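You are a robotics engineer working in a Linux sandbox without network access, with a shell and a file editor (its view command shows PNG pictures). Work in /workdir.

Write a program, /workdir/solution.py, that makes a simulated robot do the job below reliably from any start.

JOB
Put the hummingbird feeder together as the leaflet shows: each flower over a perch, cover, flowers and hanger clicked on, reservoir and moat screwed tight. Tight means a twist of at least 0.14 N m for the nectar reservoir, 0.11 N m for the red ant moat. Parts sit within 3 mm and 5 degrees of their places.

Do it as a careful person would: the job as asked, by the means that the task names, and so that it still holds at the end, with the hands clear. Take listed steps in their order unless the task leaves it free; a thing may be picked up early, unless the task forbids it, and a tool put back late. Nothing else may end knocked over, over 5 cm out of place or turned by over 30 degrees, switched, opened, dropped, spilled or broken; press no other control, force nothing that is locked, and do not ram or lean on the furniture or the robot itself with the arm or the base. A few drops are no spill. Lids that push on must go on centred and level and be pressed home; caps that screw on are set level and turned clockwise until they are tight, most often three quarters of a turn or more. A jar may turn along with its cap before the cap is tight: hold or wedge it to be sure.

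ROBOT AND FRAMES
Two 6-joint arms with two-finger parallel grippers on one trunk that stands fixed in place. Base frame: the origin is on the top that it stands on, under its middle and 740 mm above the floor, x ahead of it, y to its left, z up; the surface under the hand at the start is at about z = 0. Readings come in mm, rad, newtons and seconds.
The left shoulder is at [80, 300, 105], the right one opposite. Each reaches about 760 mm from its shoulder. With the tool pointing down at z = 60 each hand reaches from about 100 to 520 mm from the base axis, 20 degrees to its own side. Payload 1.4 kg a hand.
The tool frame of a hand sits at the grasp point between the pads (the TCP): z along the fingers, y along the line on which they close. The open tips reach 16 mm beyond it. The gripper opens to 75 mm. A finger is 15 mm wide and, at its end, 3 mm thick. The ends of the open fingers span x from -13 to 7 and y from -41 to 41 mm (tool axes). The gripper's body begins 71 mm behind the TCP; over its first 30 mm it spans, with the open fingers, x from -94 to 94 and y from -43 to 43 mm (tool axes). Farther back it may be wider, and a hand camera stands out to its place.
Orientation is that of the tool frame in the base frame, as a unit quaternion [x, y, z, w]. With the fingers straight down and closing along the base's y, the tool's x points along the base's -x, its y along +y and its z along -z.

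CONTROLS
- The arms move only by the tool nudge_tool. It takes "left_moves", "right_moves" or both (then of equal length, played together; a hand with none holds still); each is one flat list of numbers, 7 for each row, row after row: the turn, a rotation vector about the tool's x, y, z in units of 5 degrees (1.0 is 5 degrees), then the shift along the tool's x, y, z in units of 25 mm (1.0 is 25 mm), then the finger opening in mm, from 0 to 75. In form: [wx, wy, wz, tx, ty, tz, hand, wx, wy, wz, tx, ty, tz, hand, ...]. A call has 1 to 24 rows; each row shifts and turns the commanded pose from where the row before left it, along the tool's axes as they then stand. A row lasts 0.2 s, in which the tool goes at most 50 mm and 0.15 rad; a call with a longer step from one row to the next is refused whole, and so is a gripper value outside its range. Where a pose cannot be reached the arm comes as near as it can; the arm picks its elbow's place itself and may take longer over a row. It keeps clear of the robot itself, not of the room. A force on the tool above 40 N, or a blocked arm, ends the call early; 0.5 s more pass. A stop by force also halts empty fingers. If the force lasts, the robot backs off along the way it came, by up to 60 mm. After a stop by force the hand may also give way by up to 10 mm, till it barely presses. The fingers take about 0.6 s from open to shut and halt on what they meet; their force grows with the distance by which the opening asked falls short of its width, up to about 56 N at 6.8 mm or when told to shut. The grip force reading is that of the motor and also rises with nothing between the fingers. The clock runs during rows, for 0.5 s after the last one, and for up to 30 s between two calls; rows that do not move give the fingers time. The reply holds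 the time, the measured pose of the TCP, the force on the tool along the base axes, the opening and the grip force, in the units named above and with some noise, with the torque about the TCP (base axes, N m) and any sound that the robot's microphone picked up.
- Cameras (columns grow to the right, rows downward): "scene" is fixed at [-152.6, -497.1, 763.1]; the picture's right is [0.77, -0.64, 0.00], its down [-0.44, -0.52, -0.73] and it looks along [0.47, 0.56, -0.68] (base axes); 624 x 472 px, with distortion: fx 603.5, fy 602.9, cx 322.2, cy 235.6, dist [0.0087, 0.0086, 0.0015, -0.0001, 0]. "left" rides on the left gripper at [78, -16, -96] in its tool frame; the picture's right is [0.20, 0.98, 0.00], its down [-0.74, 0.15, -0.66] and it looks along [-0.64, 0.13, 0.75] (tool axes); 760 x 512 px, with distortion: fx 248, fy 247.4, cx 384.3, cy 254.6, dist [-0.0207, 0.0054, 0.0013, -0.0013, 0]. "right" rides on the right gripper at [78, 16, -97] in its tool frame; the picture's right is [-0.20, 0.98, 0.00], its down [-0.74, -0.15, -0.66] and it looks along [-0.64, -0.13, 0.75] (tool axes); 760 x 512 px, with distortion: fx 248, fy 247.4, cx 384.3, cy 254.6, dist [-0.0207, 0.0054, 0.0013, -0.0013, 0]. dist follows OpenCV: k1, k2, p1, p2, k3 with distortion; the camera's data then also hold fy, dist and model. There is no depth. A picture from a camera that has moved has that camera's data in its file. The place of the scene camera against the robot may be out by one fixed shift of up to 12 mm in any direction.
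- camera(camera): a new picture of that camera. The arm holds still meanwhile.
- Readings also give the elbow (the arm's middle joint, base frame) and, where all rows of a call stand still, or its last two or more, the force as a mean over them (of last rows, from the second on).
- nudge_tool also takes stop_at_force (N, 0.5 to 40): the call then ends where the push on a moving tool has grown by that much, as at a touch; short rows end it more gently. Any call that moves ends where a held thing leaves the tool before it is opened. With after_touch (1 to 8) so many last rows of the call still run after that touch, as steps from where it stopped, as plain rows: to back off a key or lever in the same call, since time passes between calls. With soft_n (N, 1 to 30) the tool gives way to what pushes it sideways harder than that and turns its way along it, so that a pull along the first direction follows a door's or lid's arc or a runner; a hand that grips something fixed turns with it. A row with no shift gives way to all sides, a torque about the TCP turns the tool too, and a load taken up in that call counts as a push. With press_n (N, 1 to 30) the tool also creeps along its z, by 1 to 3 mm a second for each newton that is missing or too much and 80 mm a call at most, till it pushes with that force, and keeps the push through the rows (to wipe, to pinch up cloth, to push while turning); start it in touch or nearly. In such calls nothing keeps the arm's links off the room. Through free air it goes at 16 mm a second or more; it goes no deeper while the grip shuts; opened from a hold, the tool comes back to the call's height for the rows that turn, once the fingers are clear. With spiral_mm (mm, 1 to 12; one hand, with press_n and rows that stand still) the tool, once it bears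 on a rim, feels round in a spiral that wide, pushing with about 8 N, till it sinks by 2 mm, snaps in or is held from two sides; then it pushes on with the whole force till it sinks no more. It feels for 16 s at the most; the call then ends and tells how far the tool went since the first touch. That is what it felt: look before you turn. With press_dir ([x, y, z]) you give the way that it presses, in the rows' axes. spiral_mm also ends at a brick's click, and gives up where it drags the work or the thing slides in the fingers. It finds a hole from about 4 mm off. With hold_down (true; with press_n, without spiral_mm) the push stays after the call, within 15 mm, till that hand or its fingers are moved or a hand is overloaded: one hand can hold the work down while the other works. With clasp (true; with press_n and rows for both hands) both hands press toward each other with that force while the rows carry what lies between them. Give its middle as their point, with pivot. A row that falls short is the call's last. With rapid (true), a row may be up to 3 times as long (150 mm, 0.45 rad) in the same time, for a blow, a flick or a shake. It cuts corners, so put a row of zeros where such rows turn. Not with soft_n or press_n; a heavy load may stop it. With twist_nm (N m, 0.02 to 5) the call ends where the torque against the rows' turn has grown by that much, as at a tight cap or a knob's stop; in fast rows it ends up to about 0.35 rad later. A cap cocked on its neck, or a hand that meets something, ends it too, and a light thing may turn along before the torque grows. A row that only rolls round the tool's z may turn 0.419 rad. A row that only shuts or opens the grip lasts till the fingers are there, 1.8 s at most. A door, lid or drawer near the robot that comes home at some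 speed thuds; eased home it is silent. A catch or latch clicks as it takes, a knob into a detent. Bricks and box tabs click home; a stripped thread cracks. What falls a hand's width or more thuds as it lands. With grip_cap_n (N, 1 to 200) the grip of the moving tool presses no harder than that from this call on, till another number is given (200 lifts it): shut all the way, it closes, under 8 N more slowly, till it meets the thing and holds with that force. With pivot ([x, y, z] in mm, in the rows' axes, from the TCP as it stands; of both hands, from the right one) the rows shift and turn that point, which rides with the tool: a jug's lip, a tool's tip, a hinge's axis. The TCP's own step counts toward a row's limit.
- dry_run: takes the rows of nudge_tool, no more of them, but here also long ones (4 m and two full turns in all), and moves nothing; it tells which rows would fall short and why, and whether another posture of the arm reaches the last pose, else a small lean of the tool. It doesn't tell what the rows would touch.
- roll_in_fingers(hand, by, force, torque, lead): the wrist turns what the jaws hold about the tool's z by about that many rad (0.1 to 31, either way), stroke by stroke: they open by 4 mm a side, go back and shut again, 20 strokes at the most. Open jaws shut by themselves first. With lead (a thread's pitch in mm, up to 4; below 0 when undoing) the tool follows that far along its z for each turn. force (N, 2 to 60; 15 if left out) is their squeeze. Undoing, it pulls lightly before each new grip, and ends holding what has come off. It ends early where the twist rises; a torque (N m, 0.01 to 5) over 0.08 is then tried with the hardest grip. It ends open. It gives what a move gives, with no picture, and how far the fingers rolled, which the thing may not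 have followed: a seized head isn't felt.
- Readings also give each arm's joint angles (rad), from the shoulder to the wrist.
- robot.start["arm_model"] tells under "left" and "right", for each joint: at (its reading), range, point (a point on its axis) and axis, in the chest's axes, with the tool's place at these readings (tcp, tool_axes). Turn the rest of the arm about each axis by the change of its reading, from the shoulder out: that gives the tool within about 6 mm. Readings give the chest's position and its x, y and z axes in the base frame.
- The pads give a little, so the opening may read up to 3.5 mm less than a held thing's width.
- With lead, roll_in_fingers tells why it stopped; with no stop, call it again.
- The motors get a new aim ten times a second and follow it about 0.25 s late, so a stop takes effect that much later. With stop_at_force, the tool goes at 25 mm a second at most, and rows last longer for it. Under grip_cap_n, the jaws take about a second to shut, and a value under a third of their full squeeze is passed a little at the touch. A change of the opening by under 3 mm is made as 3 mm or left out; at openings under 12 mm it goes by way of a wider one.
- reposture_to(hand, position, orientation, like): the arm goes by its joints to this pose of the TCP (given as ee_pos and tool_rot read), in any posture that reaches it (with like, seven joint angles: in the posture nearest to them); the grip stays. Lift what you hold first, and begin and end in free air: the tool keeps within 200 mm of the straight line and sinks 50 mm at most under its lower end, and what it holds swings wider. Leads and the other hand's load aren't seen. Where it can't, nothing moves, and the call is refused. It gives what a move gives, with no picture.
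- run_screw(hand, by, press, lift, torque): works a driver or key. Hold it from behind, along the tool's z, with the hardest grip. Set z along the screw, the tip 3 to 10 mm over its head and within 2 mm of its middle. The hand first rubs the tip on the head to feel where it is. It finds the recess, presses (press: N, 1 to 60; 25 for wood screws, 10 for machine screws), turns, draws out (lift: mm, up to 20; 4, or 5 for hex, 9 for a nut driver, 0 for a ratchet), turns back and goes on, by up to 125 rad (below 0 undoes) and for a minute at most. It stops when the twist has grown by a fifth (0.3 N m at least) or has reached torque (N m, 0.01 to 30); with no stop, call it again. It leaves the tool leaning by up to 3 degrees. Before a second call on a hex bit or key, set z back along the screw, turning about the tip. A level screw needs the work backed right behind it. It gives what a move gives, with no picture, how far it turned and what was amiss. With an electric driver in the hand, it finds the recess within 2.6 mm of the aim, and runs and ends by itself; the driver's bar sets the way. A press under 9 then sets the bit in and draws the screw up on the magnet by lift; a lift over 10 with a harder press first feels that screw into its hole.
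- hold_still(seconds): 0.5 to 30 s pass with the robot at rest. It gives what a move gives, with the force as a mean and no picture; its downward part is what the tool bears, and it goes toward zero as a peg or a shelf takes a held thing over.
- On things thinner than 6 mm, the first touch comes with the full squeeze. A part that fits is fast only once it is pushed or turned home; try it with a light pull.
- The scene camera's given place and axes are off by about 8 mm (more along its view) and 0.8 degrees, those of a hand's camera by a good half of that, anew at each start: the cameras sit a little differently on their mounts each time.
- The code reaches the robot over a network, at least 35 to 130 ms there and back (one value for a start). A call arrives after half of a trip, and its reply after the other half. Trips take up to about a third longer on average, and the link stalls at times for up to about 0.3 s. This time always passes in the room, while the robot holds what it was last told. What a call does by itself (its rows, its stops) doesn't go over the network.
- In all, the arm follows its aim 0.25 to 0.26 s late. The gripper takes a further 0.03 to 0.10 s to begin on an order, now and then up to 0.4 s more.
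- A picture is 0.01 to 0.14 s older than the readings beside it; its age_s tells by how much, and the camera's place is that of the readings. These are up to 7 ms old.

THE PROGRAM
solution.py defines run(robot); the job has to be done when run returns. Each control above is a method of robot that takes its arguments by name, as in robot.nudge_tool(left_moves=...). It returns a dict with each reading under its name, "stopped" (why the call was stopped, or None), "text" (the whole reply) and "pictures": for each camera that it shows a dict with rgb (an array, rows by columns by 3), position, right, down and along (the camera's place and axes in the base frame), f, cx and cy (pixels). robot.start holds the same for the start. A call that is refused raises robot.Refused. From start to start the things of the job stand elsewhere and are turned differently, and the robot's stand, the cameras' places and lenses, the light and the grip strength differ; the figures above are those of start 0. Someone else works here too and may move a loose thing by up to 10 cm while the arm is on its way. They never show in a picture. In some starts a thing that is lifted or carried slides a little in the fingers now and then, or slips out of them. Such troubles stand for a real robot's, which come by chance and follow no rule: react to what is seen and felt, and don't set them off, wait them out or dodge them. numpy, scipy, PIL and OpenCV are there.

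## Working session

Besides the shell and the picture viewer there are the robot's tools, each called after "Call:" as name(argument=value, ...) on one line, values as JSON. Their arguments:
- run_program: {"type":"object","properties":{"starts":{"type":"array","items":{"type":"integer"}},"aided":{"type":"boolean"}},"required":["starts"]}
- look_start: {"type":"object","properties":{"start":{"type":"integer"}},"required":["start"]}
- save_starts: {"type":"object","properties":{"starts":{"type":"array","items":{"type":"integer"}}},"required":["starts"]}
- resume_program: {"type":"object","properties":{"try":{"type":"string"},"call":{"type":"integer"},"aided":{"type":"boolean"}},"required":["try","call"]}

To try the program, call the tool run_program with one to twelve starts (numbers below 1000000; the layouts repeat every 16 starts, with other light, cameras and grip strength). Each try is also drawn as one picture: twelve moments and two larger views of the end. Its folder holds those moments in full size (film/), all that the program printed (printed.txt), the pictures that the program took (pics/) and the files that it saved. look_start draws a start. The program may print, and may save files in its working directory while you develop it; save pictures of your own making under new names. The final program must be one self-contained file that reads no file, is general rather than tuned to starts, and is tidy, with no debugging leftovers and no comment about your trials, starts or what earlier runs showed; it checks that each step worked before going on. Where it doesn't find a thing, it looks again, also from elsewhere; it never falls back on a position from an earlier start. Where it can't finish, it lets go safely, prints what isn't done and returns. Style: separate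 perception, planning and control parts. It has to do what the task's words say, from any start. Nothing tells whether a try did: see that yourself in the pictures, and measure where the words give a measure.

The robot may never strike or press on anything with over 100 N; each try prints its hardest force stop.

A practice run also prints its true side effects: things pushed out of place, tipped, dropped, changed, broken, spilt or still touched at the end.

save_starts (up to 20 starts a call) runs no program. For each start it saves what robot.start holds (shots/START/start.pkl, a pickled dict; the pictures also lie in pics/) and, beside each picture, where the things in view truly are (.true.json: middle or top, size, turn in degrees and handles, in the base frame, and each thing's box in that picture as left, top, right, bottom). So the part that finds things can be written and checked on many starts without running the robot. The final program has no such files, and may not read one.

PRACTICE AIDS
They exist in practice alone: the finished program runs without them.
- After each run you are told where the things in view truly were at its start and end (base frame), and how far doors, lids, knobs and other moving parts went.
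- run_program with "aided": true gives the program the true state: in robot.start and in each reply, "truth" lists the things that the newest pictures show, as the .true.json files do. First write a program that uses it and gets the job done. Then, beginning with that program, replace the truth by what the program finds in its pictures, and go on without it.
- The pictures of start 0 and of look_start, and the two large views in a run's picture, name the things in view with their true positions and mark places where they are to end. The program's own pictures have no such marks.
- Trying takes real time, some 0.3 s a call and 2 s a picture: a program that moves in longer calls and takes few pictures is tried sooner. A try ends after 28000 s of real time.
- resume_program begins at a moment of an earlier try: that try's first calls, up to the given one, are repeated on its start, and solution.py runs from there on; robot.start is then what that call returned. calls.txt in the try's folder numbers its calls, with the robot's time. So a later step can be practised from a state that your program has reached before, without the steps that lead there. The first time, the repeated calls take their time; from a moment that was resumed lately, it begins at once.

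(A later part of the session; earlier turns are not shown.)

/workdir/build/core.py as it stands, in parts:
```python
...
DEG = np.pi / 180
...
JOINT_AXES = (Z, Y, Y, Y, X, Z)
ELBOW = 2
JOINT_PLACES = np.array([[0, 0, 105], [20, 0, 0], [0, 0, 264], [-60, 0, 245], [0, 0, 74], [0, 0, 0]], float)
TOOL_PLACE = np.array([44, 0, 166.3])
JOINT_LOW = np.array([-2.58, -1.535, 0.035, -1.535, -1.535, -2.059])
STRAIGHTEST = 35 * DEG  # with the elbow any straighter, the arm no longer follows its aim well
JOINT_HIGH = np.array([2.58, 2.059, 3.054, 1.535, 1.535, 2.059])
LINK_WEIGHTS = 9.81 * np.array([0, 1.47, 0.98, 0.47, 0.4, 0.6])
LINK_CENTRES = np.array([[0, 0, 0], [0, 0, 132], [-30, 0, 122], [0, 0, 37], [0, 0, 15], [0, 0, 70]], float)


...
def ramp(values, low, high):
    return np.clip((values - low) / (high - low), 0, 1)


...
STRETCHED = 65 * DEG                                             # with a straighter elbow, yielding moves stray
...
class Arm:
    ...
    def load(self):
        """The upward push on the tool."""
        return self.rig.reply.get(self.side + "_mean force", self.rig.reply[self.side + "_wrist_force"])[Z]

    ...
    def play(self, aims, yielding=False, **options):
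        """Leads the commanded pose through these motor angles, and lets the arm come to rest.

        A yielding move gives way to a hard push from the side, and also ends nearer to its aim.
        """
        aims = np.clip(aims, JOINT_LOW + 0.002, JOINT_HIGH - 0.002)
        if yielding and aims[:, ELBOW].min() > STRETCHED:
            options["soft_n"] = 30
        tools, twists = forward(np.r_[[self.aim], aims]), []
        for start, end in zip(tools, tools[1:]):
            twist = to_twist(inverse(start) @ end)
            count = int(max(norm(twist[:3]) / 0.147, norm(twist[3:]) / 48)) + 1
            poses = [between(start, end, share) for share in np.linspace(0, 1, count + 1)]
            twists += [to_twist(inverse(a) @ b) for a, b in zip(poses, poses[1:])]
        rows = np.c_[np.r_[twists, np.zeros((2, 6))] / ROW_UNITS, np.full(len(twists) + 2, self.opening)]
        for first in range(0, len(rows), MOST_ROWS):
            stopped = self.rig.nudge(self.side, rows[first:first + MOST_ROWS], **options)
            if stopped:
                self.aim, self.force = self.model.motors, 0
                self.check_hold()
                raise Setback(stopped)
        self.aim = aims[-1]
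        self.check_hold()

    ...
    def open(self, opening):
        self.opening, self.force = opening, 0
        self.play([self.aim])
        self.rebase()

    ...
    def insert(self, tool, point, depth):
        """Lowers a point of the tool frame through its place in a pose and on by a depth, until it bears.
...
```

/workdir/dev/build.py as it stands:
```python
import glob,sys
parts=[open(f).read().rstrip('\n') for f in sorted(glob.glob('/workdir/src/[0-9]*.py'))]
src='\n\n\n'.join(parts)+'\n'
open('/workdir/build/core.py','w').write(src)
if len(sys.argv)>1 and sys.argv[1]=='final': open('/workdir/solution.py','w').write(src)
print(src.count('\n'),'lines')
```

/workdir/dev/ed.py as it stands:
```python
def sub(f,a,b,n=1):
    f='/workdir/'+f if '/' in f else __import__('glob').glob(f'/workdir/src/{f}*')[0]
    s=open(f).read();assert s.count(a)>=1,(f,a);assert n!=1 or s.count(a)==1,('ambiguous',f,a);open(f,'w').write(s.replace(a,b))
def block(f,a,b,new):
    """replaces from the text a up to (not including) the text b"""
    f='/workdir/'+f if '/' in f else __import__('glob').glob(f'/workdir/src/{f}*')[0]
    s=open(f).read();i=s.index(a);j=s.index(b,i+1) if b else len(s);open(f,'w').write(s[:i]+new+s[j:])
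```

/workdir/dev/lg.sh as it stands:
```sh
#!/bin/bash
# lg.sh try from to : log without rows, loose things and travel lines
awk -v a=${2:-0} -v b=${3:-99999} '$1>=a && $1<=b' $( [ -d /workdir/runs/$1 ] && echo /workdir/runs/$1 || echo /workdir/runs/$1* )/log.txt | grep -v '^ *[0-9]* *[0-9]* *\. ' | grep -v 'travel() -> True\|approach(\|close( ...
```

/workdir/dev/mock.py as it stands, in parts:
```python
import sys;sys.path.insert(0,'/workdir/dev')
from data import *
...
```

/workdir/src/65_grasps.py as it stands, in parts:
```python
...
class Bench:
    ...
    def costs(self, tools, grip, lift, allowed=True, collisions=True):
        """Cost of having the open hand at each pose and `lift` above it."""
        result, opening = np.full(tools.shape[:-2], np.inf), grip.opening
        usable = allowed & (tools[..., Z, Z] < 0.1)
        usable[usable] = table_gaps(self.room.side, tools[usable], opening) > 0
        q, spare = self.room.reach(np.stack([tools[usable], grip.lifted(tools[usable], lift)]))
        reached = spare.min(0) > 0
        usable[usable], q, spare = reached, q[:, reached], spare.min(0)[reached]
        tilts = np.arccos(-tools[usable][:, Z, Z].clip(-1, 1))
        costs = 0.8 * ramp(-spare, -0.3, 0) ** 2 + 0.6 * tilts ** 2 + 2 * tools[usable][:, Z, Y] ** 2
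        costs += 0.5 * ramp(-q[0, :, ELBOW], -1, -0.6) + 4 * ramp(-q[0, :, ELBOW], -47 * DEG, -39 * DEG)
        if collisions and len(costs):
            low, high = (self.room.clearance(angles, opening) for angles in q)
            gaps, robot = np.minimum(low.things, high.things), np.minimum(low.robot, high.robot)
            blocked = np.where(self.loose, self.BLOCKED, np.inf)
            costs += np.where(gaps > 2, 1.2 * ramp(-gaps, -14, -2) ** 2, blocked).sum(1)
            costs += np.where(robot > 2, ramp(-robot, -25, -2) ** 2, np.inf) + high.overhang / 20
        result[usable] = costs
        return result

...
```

```bash
cd /workdir && dev/pp <<'E'
out=pickle.load(open('/tmp/wrist.pkl','rb'))
for o in out:
    if (o[4]>4 or o[5]>13) : print(o[0],o[1],o[2],np.round(o[3:],1))
print()
import collections
print(collections.Counter(o[0] for o in out if o[6]>78))
E
```

```text
072_start101 100 True [ 8.7  3.2 15.6  8.7  0.4  0.4]
072_start101 128 True [ 2.3  4.  14.   1.9  0.1  3.5]
072_start101 156 True [12.   5.  17.3 12.   0.1 -0.8]
072_start101 188 True [18.   6.4 23.3 18.   0.2  8.6]
072_start101 236 True [ 2.8  3.6 15.1  2.8  0.  -0.7]
072_start101 269 True [ 1.5  4.9 17.4  0.   0.1  2.4]
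072_start101 298 True [12.1  6.  20.3 12.1  0.1 -1.9]
072_start101 457 False [13.1  3.2 14.1 13.1  0.1 -2.2]
072_start101 606 False [18.6  4.6 17.4 18.6  0.2 -5.8]
072_start101 652 True [13.7 11.  42.1 13.7  0.1 -7. ]
072_start101 659 False [  7.3  55.1 112.7   7.3   0.    1.7]
072_start103 101 True [ 3.4  4.6 18.7  2.9  0.5  2.4]
072_start103 136 True [10.8  5.8 21.2 10.8  0.1  4.4]
072_start103 184 True [12.1  6.1 21.3 12.1  0.1  2.3]
072_start103 229 True [ 0.7  3.9 14.9  0.2  0.1  2.1]
072_start103 277 True [ 2.9  3.2 13.1  1.8  0.   0.1]
072_start103 327 True [ 9.4  4.5 14.7  9.4  0.   2.3]
072_start103 352 True [17.6  6.  23.  17.6  0.1  3.8]
072_start103 390 False [31.8 64.1 94.3 31.8  0.1 -0.9]
072_start103 641 False [15.3  4.5 15.7 14.5  0.2 -0.4]
072_start103 695 True [ 0.3  6.7 26.5  0.2  0.2  5.6]
072_start90 77 False [  0.3  57.9 225.5   0.1   0.   -1.9]
072_start90 108 True [ 1.3  6.5 22.8  0.8  0.  -4.4]
072_start90 141 True [ 9.   5.9 20.8  9.   0.1  1.9]
072_start90 170 True [28.2  8.8 30.5 28.2  0.1 -1.5]
072_start90 216 True [11.1  5.7 19.7 11.1  0.1 -1.3]
072_start90 265 True [ 1.3  3.4 15.1  1.3  0.1  1.7]
072_start90 342 True [15.2  8.2 28.8 15.2  0.1  1.8]
072_start90 368 True [20.9  6.8 23.  20.9  0.1  0.1]
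072_start90 609 False [ 3.5  4.5 16.   3.5  0.1  0.9]
072_start90 672 False [ 7.8  3.8 14.5  7.8  0.1  9.1]
072_start90 676 True [ 7.9  8.9 35.2  7.9  0.1  0.2]
072_start91 104 True [ 0.4  5.3 19.1  0.2  0.6  4.4]
072_start91 137 True [12.4  6.1 21.4 12.4  0.1  3.9]
072_start91 170 True [ 1.8  3.7 14.6  1.2  0.   2.2]
072_start91 264 True [ 0.7  3.7 14.3  0.3  0.  -0.9]
072_start91 339 True [23.9  6.8 21.5 23.9  0.1 -2. ]
072_start92 99 True [ 1.2  5.4 20.2  0.6  0.5  4.6]
072_start92 129 True [10.1  6.2 22.8 10.1  0.   2.8]
072_start92 155 True [20.8  6.8 22.8 20.8  0.1 -1.6]
072_start92 186 True [18.9  7.4 29.5 18.9  0.1  4.1]
072_start92 253 True [ 9.1  5.7 22.5  9.1  0.1  0.5]
072_start92 307 True [10.2  4.6 15.1 10.2  0.1  0.3]
072_start92 332 True [ 9.4  6.5 21.1  9.4  0.1  1.7]
072_start92 358 True [21.5  7.9 27.9 21.5  0.1  0.6]
072_start92 602 False [ 3.2  5.3 19.8  1.9  0.2  0.1]
072_start92 651 True [ 2.7  9.1 34.3  2.7  0.1  3.8]
072_start93 99 True [ 1.3  5.  18.   0.6  0.3  2.2]
072_start93 131 True [ 3.   4.4 16.6  3.   0.1  4.1]
072_start93 165 True [ 2.1  3.4 13.6  1.3  0.1  1.7]
072_start93 243 True [ 0.6  3.7 14.7  0.2  0.   0.6]
072_start93 321 True [ 3.3  4.  14.2  2.2  0.1  2. ]
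072_start93 344 True [21.4  6.  21.1 21.4  0.1  2.5]
072_start94 99 True [ 7.5  9.4 30.5  7.5  0.3  1.2]
072_start94 132 True [11.9  6.4 21.6 11.9  0.1  2.5]
072_start94 179 True [ 2.4  4.4 16.9  2.4  0.  -0.3]
072_start94 231 True [ 2.6  3.6 14.4  2.2  0.1 -0.1]
072_start94 329 True [ 3.   4.2 13.6  2.3  0.1 -0.9]
072_start94 413 True [ 1.9  3.7 13.8  1.9  0.1  2.9]
072_start94 713 False [30.2  4.7 20.9 30.2  0.2  1.1]
072_start94 757 False [ 0.2  3.7 13.5  0.2  0.1  7.6]
072_start94 761 True [ 0.1  8.8 33.5  0.1  0.2  2.7]
072_start95 113 True [ 2.2  2.9 15.4  1.7  0.2 -0.4]
072_start95 160 True [ 1.5  4.1 15.7  1.5  0.1  1.6]
072_start95 212 True [ 2.8  3.9 14.3  2.8  0.1  2.2]
072_start95 239 True [22.9 10.6 39.9 22.9  0.  -0.6]
072_start95 402 True [11.8  6.2 21.3 11.8  0.   1.6]
072_start95 645 False [ 2.4  4.7 15.8  2.4  0.2 -2.9]
072_start95 715 True [ 3.8  9.5 35.7  3.6  0.1 -0.5]
072_start97 107 True [ 2.6  6.1 22.9  2.6  0.2 -1.6]
072_start97 185 True [ 7.5  6.  20.6  7.5  0.   0.6]
072_start97 233 True [11.8  6.3 22.7 11.8  0.1  1.8]
072_start97 296 True [ 0.9  3.8 14.7  0.4  0.1  1.4]
072_start97 378 True [ 1.   4.  13.7  0.   0.1  4.6]
072_start97 404 True [28.1  6.8 22.3 28.1  0.1  1.5]
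072_start97 661 False [ 2.2  5.1 17.3  1.3  0.2 -0.6]
072_start97 709 True [ 1.6  9.2 33.6  1.6  0.2  4. ]
072_start99 107 True [ 0.4  6.2 21.6  0.4  0.1 -1.8]
072_start99 137 True [18.5  7.3 25.  18.5  0.1  2.5]
072_start99 166 True [29.   9.9 34.2 29.   0.1  0.6]
072_start99 208 True [ 0.6  3.9 15.5  0.2  0.1  1.1]
072_start99 307 True [ 9.   6.1 19.   9.   0.1  4. ]
072_start99 334 True [ 1.4  5.6 23.5  1.4  0.1  4.1]
072_start99 359 True [22.6  7.6 24.6 22.6  0.1  2.1]
072_start99 602 False [ 2.7  5.4 19.4  2.7  0.2  4.7]
072_start99 687 True [ 0.5  9.4 34.8  0.2  0.1 -0.6]
081_start93 602 False [25.9  4.1 11.2 18.2  0.5  8.1]
081_start93 603 False [18.2  4.6 14.9 17.1  0.2 -3. ]
081_start93 676 True [ 1.   8.8 34.2  1.   0.2  5.3]
082_start104 135 True [ 9.2  3.4 15.   8.9  0.3  0.7]
082_start104 165 True [10.   6.5 22.3 10.   0.1  1.5]
082_start104 197 True [ 0.5  3.7 14.8  0.5  0.1 -1.7]
082_start104 227 False [10.   4.  16.6  9.9  0.   7.6]
082_start104 231 True [ 9.8  9.8 42.1  9.7  0.1  7.8]
082_start104 282 True [ 8.5  6.2 21.2  8.5  0.1  1.4]
082_start104 358 True [ 0.7  4.3 15.4  0.7  0.1 -0.3]
082_start104 638 False [ 2.4  5.2 18.9  1.3  0.1 -1.8]
082_start104 685 True [ 2.7  7.9 28.4  2.4  0.1 -0.8]
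082_start105 145 True [ 9.2  8.5 26.5  9.2  0.2 -2.2]
082_start105 178 True [ 9.8  6.  20.4  9.8  0.1  4.7]
082_start105 240 True [ 9.3  5.9 23.3  9.3  0.1  2.9]
082_start105 285 True [ 1.   3.7 14.1  0.5  0.   0.9]
082_start105 632 False [ 2.6  4.9 18.9  2.6  0.2  0. ]
082_start105 708 True [ 2.4  9.5 36.8  2.4  0.1 -0.5]
082_start106 98 True [ 0.5  5.8 19.1  0.5  0.4  0.1]
082_start106 134 True [ 9.2  5.8 20.6  9.2  0.1  5.3]
082_start106 164 True [28.   9.8 34.5 28.   0.   0.1]
082_start106 208 True [ 1.5  3.7 16.   1.5  0.   0.4]
082_start106 273 True [ 8.5  5.9 22.1  8.5  0.  -0.6]
082_start106 327 True [11.   6.  19.8 11.   0.1  0.6]
082_start106 356 True [18.5  7.7 24.7 18.5  0.1  1.5]
082_start106 387 True [28.6  9.9 32.7 28.6  0.1 -0.3]
082_start106 626 False [25.2  4.5  8.6 16.8  0.5 11.6]
082_start106 627 False [16.8  4.4 13.2 15.7  0.2  1.2]
082_start106 698 False [ 1.4  8.9 33.3  1.3  0.1 -1.9]
082_start107 102 True [ 0.9  5.4 20.4  0.9  0.5  2.6]
082_start107 133 True [11.3  6.6 21.5 11.3  0.1  1. ]
082_start107 165 True [ 2.3  3.8 13.6  1.9  0.  -0.4]
082_start107 271 True [ 0.5  3.7 14.4  0.5  0.1  2.9]
082_start107 340 True [49.7  1.7 22.  49.7  0.   1.4]
082_start107 391 True [ 5.9  5.3 18.   5.9  0.1  4.3]
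082_start107 446 True [ 4.6  5.9 25.1  4.3  0.   4.3]
082_start107 718 False [ 4.4  5.  19.   4.4  0.1 -1.8]
082_start107 761 False [ 6.4  4.  15.6  6.4  0.   4.4]
082_start107 765 False [ 6.3  9.2 35.1  6.3  0.1  0.4]
082_start108 103 True [ 0.9  6.4 25.   0.4  0.1 -3.2]
082_start108 133 True [ 9.9  5.8 20.4  9.9  0.   1.4]
082_start108 166 True [18.1  8.1 32.  18.1  0.   0.8]
082_start108 214 True [ 1.1  3.9 14.2  1.1  0.1  4.5]
082_start108 263 False [19.   6.7 27.9 19.   0.  -1.5]
082_start108 318 True [ 9.7  4.4 14.3  9.7  0.   2.5]
082_start108 343 True [10.7  5.8 20.3 10.7  0.1  2.7]
082_start108 373 True [18.5  8.  28.4 18.5  0.  -0.7]
082_start108 611 False [ 1.2  4.6 20.4  1.2  0.3  2. ]
082_start108 660 True [ 0.9  8.9 33.8  0.8  0.2  3.2]
082_start109 99 True [ 0.9  4.7 18.1  0.4  0.  -4.5]
082_start109 133 True [11.9  6.1 21.1 11.9  0.1  2.5]
082_start109 167 True [ 2.2  3.5 15.7  1.6  0.1  1.4]
082_start109 244 True [ 1.2  3.8 13.1  0.6  0.   2.3]
082_start109 298 True [ 2.1  3.9 13.2  2.1  0.  -3.1]
082_start109 355 True [23.2  6.2 20.1 23.2  0.1  2.2]
082_start109 617 False [ 1.9  3.9 15.9  1.3  0.3  2.9]
082_start109 677 True [ 3.6  8.1 31.8  3.6  0.3  7. ]
082_start110 109 True [ 7.3  9.6 31.2  7.3  0.2 -0.4]
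082_start110 142 True [11.8  6.  20.5 11.8  0.1  3.9]
082_start110 187 True [ 1.8  4.2 14.6  1.8  0.1  3. ]
082_start110 296 True [ 2.3  3.8 14.3  1.8  0.1  0. ]
082_start110 324 True [ 3.5  4.  13.3  2.7  0.1  2.7]
082_start110 724 False [ 2.5  5.3 21.1  2.5  0.1  0.4]
082_start110 777 False [ 0.8  4.  13.3  0.8  0.   9. ]
082_start110 782 True [ 1.1 10.8 42.3  1.1  0.1 -1.3]
082_start111 95 True [ 2.5  4.3 17.8  2.5  0.5  3.3]
082_start111 124 True [37.2  5.2 18.4 37.2  0.1 -1.2]
082_start111 173 True [ 3.   3.9 14.2  3.   0.1  2.8]
082_start111 216 True [ 6.8  5.9 20.5  6.8  0.1 -0.1]
082_start111 319 True [ 1.9  3.9 13.9  1.9  0.1 -0.6]
082_start111 682 True [10.6  8.5 31.4 10.6  0.2  1.5]
082_start112 118 True [ 0.5  5.6 19.2  0.5  0.3  0.7]
082_start112 172 True [ 5.7  5.2 17.5  5.7  0.   0.1]
082_start112 203 True [ 1.1  3.3 13.1  1.1  0.  -0.6]
082_start112 248 True [ 9.2  5.9 21.5  9.2  0.1  0.7]
082_start112 296 True [ 8.7  5.9 23.2  8.7  0.1  2.3]
082_start112 353 True [11.   4.7 14.8 11.   0.  -1.1]
082_start112 382 True [11.3  4.9 15.8 11.3  0.1  2.9]
082_start112 408 True [10.9  4.6 16.6 10.9  0.1  1.5]
082_start112 653 False [ 2.6  5.1 18.5  1.5  0.1 -3.2]
082_start112 672 True [84.6  4.7  9.4 84.6  0.3 -1. ]
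082_start112 675 True [84.9  9.8 22.  84.9  0.9 -2.6]
082_start112 677 False [84.9 47.8 43.6 71.8  0.6 -3.7]
082_start112 678 False [ 71.8  32.9 131.4  66.8   0.1  -2.2]
082_start112 740 True [ 1.6  9.  33.2  1.4  0.1  3.6]
082_start113 97 True [ 3.2  5.2 18.2  2.6  0.3 -2. ]
082_start113 128 True [11.1  5.9 21.  11.1  0.1  1.6]
082_start113 174 True [ 3.4  3.9 15.9  3.4  0.   2.1]
082_start113 219 True [ 7.4  6.3 20.   7.4  0.1  2.5]
082_start113 283 True [ 0.5  3.6 13.8  0.   0.   1.4]
082_start113 372 True [ 1.6  3.9 13.8  0.7  0.1 -0.1]
082_start113 396 True [21.8  6.6 21.3 21.8  0.1 -0.2]
082_start113 626 False [22.2  4.7 19.8 22.2  0.2  0. ]
082_start113 686 True [ 1.   7.7 27.6  1.   0.2  1.8]

Counter({'072_start92': 13, '082_start113': 13, '082_start108': 12, '082_start107': 8, '072_start97': 6, '082_start112': 3, '072_start101': 1, '082_start109': 1, '082_start111': 1})
```

```bash
cd /workdir && bash dev/lg.sh 082_start107 392 452 | cut -c1-200; echo; bash dev/lg.sh 082_start105 645 680 | cut -c1-200; echo;  bash dev/lg.sh 082_start109 620 645 | cut -c1-200
```

```text
394 LOOK left floF~[1.3 0.1 -0.5] flo-? flo-? flo-?11
394 == CK a flower
394 examine(flower flower@[338 44 40]) -> True 
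394 == CK a flower
394 search()
394 make_out(flower@[94 -427 12])
396 LOOK right flo-? flo-?11
396 search()
396 make_out(flower@[-51 -908 12])
399 LOOK right flo-?11
399 search()
399 make_out(flower@[267 50 41])
401 LOOK left flo-?11
404 LOOK left flo-?11 flo-? flo-? flo-? flo-?
407 LOOK left flo-?11 flo-? flo-? flo-? flo-?
407 search()
407 make_out(flower@[60 -620 12])
409 LOOK right flo-?
409 search()
409 make_out(flower@[-183 -178 12])
414 LOOK left 
414 search()
416 LOOK right 
416 PRINT Trying again: no flower in sight.
416 == CK a flower
416 pick() -> [right tilt28 at[539 -517 25] c1.0 b[] gNone] 
420 LOOK right 
426 LOOK right floH-[-10.9 -3 -4.2]
426 put_on(flower flower@[540 -523 44] [right tilt28 at[267 -27 61] c0.1 b[] g0])
428 LOOK right floH-[-2 -1.6 -4.8]
430 LOOK left floH[-1.6 -1.5 -0.4]
432 LOOK right floH[-0.3 0.1 0.3]
433 LOOK left floH[-0.2 0.1 0.4]
435 LOOK right floH[-0.7 0.6 0.4]
436 LOOK left floH[-0.7 0.6 0.4]
442 insert(7.50) -> -0.21 
442 press(flower flower@[268 -25 44])
449 LOOK right floF~[-0.3 1 0.4]
449 == CK a flower
449 examine(flower flower@[269 -25 41]) -> True 
449 == CK a flower
449 == CK a reservoir
449 pick() -> [right tilt22 at[530 -353 30] c1.3 b[] gNone] 

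647 LOOK left hanH[-9 -2.3 1.2]
647 set_down(hanger@[603 436 46] [left tilt48 at[262 -182 20] c3.5 b[] gNone])
650 LOOK left hanH[-11.4 4.5 1.3]
658 LOOK left 
658 pick() -> [right tilt33 at[245 -171 21] c1.4 b[] gNone] 
662 LOOK right 
662 SETBACK the hanger isn't where it was
662 PRINT Trying again: the hanger isn't where it was.
662 == CK a hanger
662 search()
665 LOOK left 
665 pick() -> [right tilt33 at[260 -168 21] c2.9 b[] gNone] 
669 LOOK right 
674 LOOK right hanH[-1.4 1.5 1 ]
674 put_on(hanger hanger@[261 -182 49] [right tilt68 at[252 17 218] c1.2 b[] g16])
677 LOOK right hanH[-0.1 -0.7 -0.9]
679 LOOK left hanH[0.6 -0.2 -1 ]

620 LOOK left moaF~[1 -0.5 -0.3] 
622 LOOK left moaF~[0.7 -0.3 -0.2]
622 == CK a moat
622 examine(moat moat@[292 41 190]) -> True 
622 == CK a moat
622 == CK a hanger
622 pick() -> [left tilt33 at[160 -120 21] c1.5 b[] gNone] 
625 LOOK left 
625 make_out(hanger@[149 -120 9])
627 LOOK left 
629 LOOK left 
629 SETBACK the hanger didn't show plainly
629 PRINT Trying again: the hanger didn't show plainly.
629 == CK a hanger
629 pick() -> [right tilt23 at[163 -117 22] c2.8 b[] gNone] 
634 LOOK right 
640 LOOK right hanH[1.7 0.5 0.2] 
640 put_on(hanger hanger@[148 -118 49] [right tilt83 at[283 40 214] c1.9 b[] g5])
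645 LOOK right hanH[0.6 0.5 -0.1] 
```

```bash
cd /workdir && python3 - <<'E'
import sys;sys.path.insert(0,'/workdir/dev')
from ed import *
sub('30','ELBOW = 2\n','ELBOW, WRIST = 2, 4\n')
sub('30','''JOINT_HIGH = np.array([2.58, 2.059, 3.054, 1.535, 1.535, 2.059])
''','')
sub('30','''STRAIGHTEST = 35 * DEG  # with the elbow any straighter, the arm no longer follows its aim well
''','''JOINT_HIGH = np.array([2.58, 2.059, 3.054, 1.535, 1.535, 2.059])
STRAIGHTEST = 35 * DEG  # with the elbow any straighter, the arm no longer follows its aim well
LOCKED = 81 * DEG       # with the wrist bent farther to the side, two of its axes are nearly in line
''')
sub('70','if yielding and aims[:, ELBOW].min() > STRETCHED:','if yielding and aims[:, ELBOW].min() > STRETCHED and abs(aims[:, WRIST]).max() < LOCKED:')
sub('65','''        if collisions and len(costs):
''','''        costs += 3 * ramp(abs(q[0, :, WRIST]), LOCKED - 6 * DEG, LOCKED + 2 * DEG)
        if collisions and len(costs):
''')
E
python3 dev/build.py; cat dev/mock.py | head -60; sed -n 260,430p src/65_grasps.py
```

```text
3183 lines
import sys;sys.path.insert(0,'/workdir/dev')
from data import *
import core,collections,traceback,io,contextlib
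def layout(s):
    T={}
    for c in('scene','left','right'):
        for t in json.load(open(f'/workdir/shots/{s}/pics/000_{c}.true.json'))['things']: T[(t['name'],tuple(t['centre']))]=t
    try:
        for t in json.load(open(f'/workdir/dev/extra{s}.json')): T[(t['name'],tuple(t['centre']))]=t
    except FileNotFoundError: pass
    return [true_pose(t) for t in T.values()]
class Robot:
    class Refused(Exception): pass
    def __init__(s,k):
        s.start=start(k);s.q={x:read_joints(x,s.start) for x in SIDES};s.w=dict.fromkeys(SIDES,75.);s.calls=0;s.pics=0;s.time=0;s.heard=None;s.twist=0;s.job=None;s.worst=(99,);s.log=[];s.screwed=collections.Counter()
    def nudge_tool(s,left_moves=None,right_moves=None,**kw):
        side='left' if left_moves else 'right';rows=np.reshape(left_moves or right_moves,(-1,7));assert len(rows)<=24 and np.isfinite(rows).all()
        P=forward(s.q[side]);Q=[]
        for r in rows:
            tw=r[:6]*ROW_UNITS;assert norm(tw[:3])<=.15 and norm(tw[3:])<=50 and 0<=r[6]<=75;P=P@from_twist(tw);Q.append(backward(P));assert np.isfinite(Q[-1]).all()
        s.q[side]=Q[-1];w=s.job.world;arm=w.arms[side];tool=arm.base.world@forward(Q[-1]+arm.errors(Q[-1]))
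        near=min(((norm(apply(b.world,g.height*UP)-apply(tool,g.point)),i,b,g) for i,b in enumerate(w.bodies) if b.kind in GRIPS for g in GRIPS[b.kind]+tuple(g for g in FAR_GRIPS if g.kind is b.kind)+((TOP_GRIPS[b.kind],) if b.kind in TOP_GRIPS else ())),key=lambda x:x[0])
        if rows[-1,6]==0:
            if s.w[side]!=getattr(s,'held'+side,None): s.w[side]=near[3].width if near[0]<6 else 0;setattr(s,'held'+side,s.w[side])
        else: s.w[side]=rows[-1,6];setattr(s,'held'+side,None)
        if len(Q)>6:
            room=Room(w,side,without=[near[2]] if near[0]<30 and not s.job.arms[side].held else []);Q=np.array(Q);c=room.clearance(Q+arm.errors(Q[-1]),s.w[side]);m=c.least[2:-4].min()
            if m<s.worst[0] and m<min(c.least[0],c.least[-1])-1: s.worst=(round(m,1),s.calls,side)
        s.calls+=1;s.time+=len(rows)*.2+.6;d=dict(stopped=None,heard=s.heard);s.heard=None
        for x,q in s.q.items():
            g=-SIDES[x];d[x+'_joint angles']=[g*q[0],q[1],0,q[2],q[3],g*q[4]+np.pi/2,g*q[5]];d[x+'_ee_pos']=(nominal_base(x)@forward(q))[:3,3];d[x+'_grip_width']=s.w[x];d[x+'_wrist_force']=[0,0,0];d[x+'_wrist_torque']=[0,0,s.twist]
        return d
def simulate(k,verbose=False):
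    T=layout(k);r=Robot(k);stats=collections.Counter();times=collections.Counter()
    def observe(w,pic):
        if not w.bodies:
            for kind,P in T:
                b=Body(w.belief,kind);w.bodies.append(b);b.anchor(None,P,ON_TABLE);b.confirmed=b.turn_known=True
                w.floor.extend(apply(P,kind.shape.vertices),0 if kind is LEAFLET else 35)
        for b in w.bodies: b.seen=True
    World.observe=observe;World.uncertainty=lambda *a:.3
    def look(rig,cam): r.pics+=1;observe(rig.world,None)
    Rig.look=look
    def bear(a,force,attitude,point,turn=0.,lead=0.):
        BEAR(a,0,attitude,point,turn,lead)
        if force>=20: a.rig.sounds.add('snap')
        if turn:
            key='res' if a.tool[2,3]<170 else 'moat';r.screwed[key]-=turn;a.rig.reply[a.side+'_wrist_torque']=[0,0,.4 if r.screwed[key]>{'res':2,'moat':3}[key]*2*np.pi else .05]
    Arm.bear=bear;Arm.despite_friction=lambda a,path:np.array([a.model.motors_for(q) for q in path])
    def lower(a,tool): LOWER(a,tool);a.ease(tool);return 0
    Arm.lower=lower;Arm.insert=lambda a,tool,point,depth:a.lower(raised(tool,-depth))
    ev=[]
    def wrapm(cls,name,f):
        def g(self,*a,**kw):
            if f: ev.append(f(self,*a));verbose and print(r.calls,ev[-1],file=sys.stderr)
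            t=time.time()
            try: return ORIG[cls,name](self,*a,**kw)
            finally: times[name]+=time.time()-t
        ORIG.setdefault((cls,name),getattr(cls,name));setattr(cls,name,g)
    tilt=lambda m:f'{m.side[0].upper()}{np.arccos(-m.tool[2,2])/DEG:.0f}'
    STOPOVER = 1.6

    def __init__(self, world, body, goals, fixed=()):
        self.world, self.body, self.goals, self.grips = world, body, goals, GRIPS[body.kind]
        if body.kind in world.fallen or not (body.parent or within_reach(body.middle, 520)):
            self.grips += tuple(grip for grip in FAR_GRIPS if grip.kind is body.kind)
        self.benches = {side: Bench(world, side, body, fixed) for side in SIDES}
        self.crowds = [crowding(world, body, pose, 8) for pose in goals.poses]
        self.goal_costs = goals.costs + np.array([
            sum(Bench.BLOCKED if is_loose(thing) and thing not in fixed else np.inf for thing in crowd)
            for crowd in self.crowds])
        self.checked = set()

    def grasp_costs(self, poses, lift, steepness=np.pi, collisions=True):
        """Costs by pose, hand, bearing and attitude, the attitudes of all grips in a row."""
        def costs(side, grip):
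            tools, penalties = poses[:, None, None] @ grip.grasps, grip.penalties(side)
            allowed = (penalties < np.inf) & (tools[..., Z, Z] <= -np.cos(steepness))
            return self.benches[side].costs(tools, grip, lift, allowed, collisions) + penalties
        return np.stack([np.concatenate([costs(side, grip) for grip in self.grips], -1) for side in SIDES], 1)

    def pooled(self, costs):
        """Gives each grasp the least cost of those that hold the part in a way that looks the same."""
        step = max(1, round(self.body.kind.period / BEARINGS[1]))
        turns = costs.reshape(*costs.shape[:-2], len(BEARINGS) // step, step, costs.shape[-1])
        return np.repeat(turns.min(-3, keepdims=True), turns.shape[-3], -3).reshape(costs.shape)

    @cached_property
    def finishing(self):
        """Costs by goal, hand, bearing and attitude of setting the part in its place."""
        costs = self.grasp_costs(self.goals.poses, self.goals.lift, self.goals.steepness)
        return self.pooled(costs) + self.goal_costs[:, None, None, None]

    @cached_property
    def stopovers(self):
        kind = self.body.kind
        tilts = kind.tilts + (kind.toppled + kind.tipping) * (kind in self.world.fallen)
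        return free_poses(self.world, self.body, self.goals.keep_clear, 14, tilts)

    @cached_property
    def handling(self):
        """Costs of the grasps at the stopovers. Collisions are looked into only where it matters."""
        return self.pooled(self.grasp_costs(self.stopovers, Move.lift, collisions=False))

    def onward(self):
        """For each stopover, the cost of getting on from there."""
        holding = self.finishing.min(0)
        toppling = abs(angle_between(self.stopovers[:, :3, Z], UP) - self.body.kind.tilts[0] * DEG)
        for _ in range(3):
            lying = (self.handling + holding).min((1, 2, 3)) + self.STOPOVER + 1.5 * toppling
            holding = np.minimum(holding, (self.handling + lying[:, None, None, None]).min(0))
        return lying

    def best_stopover(self, arrival, limit):
        """The stopover with the least cost of arriving (a function) and getting on, if that is under a limit."""
        while limit > self.STOPOVER + 0.6 and len(self.stopovers):
            totals = arrival() + self.onward()
            best = totals.argmin()
            if totals[best] >= limit:
                break
            if best in self.checked:
                return best, totals[best]
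            self.checked.add(best)
            self.handling[best] = self.pooled(self.grasp_costs(self.stopovers[best][None], Move.lift))[0]
        return None, limit

    def pick(self, shunned=()):
        """The move with which to take the part where it lies, or None. Shunned moves didn't work."""
        pose, sides, usual = self.body.world, list(SIDES), self.grips[0]
        grips = [grip for grip in self.grips for _ in grip.grasps[0]]
        tools = pose @ np.concatenate([grip.grasps for grip in self.grips], 1)
        tips = apply(pose, usual.height * UP)[Z] + usual.point[Z] - 16
        lift = np.clip(apply(pose, self.body.kind.shape.vertices)[:, Z].max() + 18 - tips, 32, 60)
        taking = self.grasp_costs(pose[None], lift)[0]
        for move in shunned:
            differences = (tools - move.tool)[..., :3, :]
            similar = (norm(norm(differences[..., :3])) < 0.6) & (norm(differences[..., 3]) < 30)
            taking[sides.index(move.side)] += 1.5 * similar
        direct = taking + self.finishing
        stopover, cost = self.best_stopover(lambda: (taking + self.handling).min((1, 2, 3)), direct.min())
        if not np.isfinite(cost):
            return None
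        totals = direct if stopover is None else (taking + self.handling[stopover])[None]
        _, hand, bearing, attitude = np.unravel_index(totals.argmin(), totals.shape)
        side, tool, grip = sides[hand], tools[bearing, attitude], grips[attitude]
        blockers = self.benches[side].blockers(tool, grip, lift)
        if stopover is None:
            blockers += self.finish(side, inverse(pose) @ tool, grip).blockers
        return Move(side, tool, grip, lift, cost, blockers)

    def holding(self, poses, side, grasp, grip):
        """Tool poses that hold the part at each of the poses, in all the turns that look the same."""
        return off_table(side, equivalents(poses, self.body.kind.period) @ grasp, grip.opening)

    def finish(self, side, grasp, grip):
        """The best way to set the part on a goal with the grasp that it has."""
        bench, tools, lift = self.benches[side], self.holding(self.goals.poses, side, grasp, grip), self.goals.lift
        costs = bench.costs(tools, grip, lift, tools[..., Z, Z] <= -np.cos(self.goals.steepness + 4 * DEG))
        costs += self.goal_costs[:, None]
        best = np.unravel_index(costs.argmin(), costs.shape)
        blockers = bench.blockers(tools[best], grip, lift) + self.crowds[best[0]] if costs[best] < np.inf else []
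        return Move(side, tools[best], grip, lift, costs[best], blockers, best[0])

    def place(self):
        """Where to bring the part that is in a hand: to a goal, or else to a stopover. None if nowhere."""
        side, grasp, grip = self.body.parent.side, inverse(self.body.pose), self.body.grip
        direct = self.finish(side, grasp, grip)
        if not direct.blockers and direct.cost < self.STOPOVER + 2:
            return direct
        tools = self.holding(self.stopovers, side, grasp, grip)
        costs = self.benches[side].costs(tools, grip, Move.lift)
        costs[costs > Bench.BLOCKED] = np.inf
        limit = np.inf if direct.blockers else direct.cost
        stopover, cost = self.best_stopover(lambda: costs.min(1), limit)
        if stopover is None and limit < np.inf:
            return direct
        if not np.isfinite(costs).any():
            return None
        stopover = costs.min(1).argmin() if stopover is None else stopover
        return Move(side, tools[stopover, costs[stopover].argmin()], grip, cost=cost)


def top_grasp_costs(world, kind, poses, body=None):
    """Tool poses for screwing or pressing a part at poses on the feeder, and their costs, for each hand."""
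    grip, result = TOP_GRIPS[kind], {}
    for side in SIDES:
        tools = poses[..., None, None, :, :] @ grip.grasps
        bench = Bench(world, side, body or world.of_kind(kind)[0], fixed=world.bodies)
        allowed = (grip.penalties(side) == 0) & (tools[..., Z, Z] < -np.cos(43 * DEG))
        result[side] = tools, bench.costs(tools, grip, 6, allowed)
    return result


def press_costs(world, kind, poses):
    """For each pose, the cost of the best grasp for pressing a part home there."""
    return np.min([costs.min((-2, -1)) for _, costs in top_grasp_costs(world, kind, poses).values()], 0)


def plan_press(world, body):
    """The hand and the tool pose with which to press a part home, or None."""
    options = [(costs.min(), side, tools[np.unravel_index(costs.argmin(), costs.shape)])
               for side, (tools, costs) in top_grasp_costs(world, body.kind, body.world, body).items()]
    cost, side, tool = min(options, key=lambda option: option[0])
    return Move(side, tool, TOP_GRIPS[body.kind]) if np.isfinite(cost) else None


def plan_stroke(world, body):
    """The hand and the tool pose from which a part can be turned farthest clockwise (or None), and how far."""
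    best, most = (None, 0), -np.inf
    for side, (tools, costs) in top_grasp_costs(world, body.kind, body.world, body).items():
        for first, pitch in np.argwhere(costs < 3):
            run = costs[(first - np.arange(10)) % len(BEARINGS), pitch]
            count = int(np.cumprod(run < 3).sum())
            value = count - 1 - 3 * run[:count].mean()
            if count > 2 and value > most:
                best, most = (Move(side, tools[first, pitch], TOP_GRIPS[body.kind]), (count - 1) * BEARINGS[1]), value
    return best


def choose_site(world, basin):
    """A pose for the basin where both arms work well and few things have to be put aside."""
    places = lattice(np.arange(225, 380, 5), np.arange(-130, 131, 5), [12])
    costs = ((places[:, X] - 285) / 45) ** 2 + (places[:, Y] / 65) ** 2
    for body in world.bodies:
        if body.root is not basin:
            gaps = body.kind.shape.gaps(apply(inverse(body.world), places), 0, 200)
            if body.kind in PARTS:
                costs += 0.7 * ramp(-gaps, -110, -100) + 0.4 * ramp(-gaps, -145, -110)
            else:
                costs += (ramp(-gaps, -FEEDER_RADIUS - (60 if body.kind is LEAFLET else 35), -FEEDER_RADIUS) * 4) ** 2
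    return shift(places[costs.argmin(), :2]) @ spin(QUARTER / 2)
```

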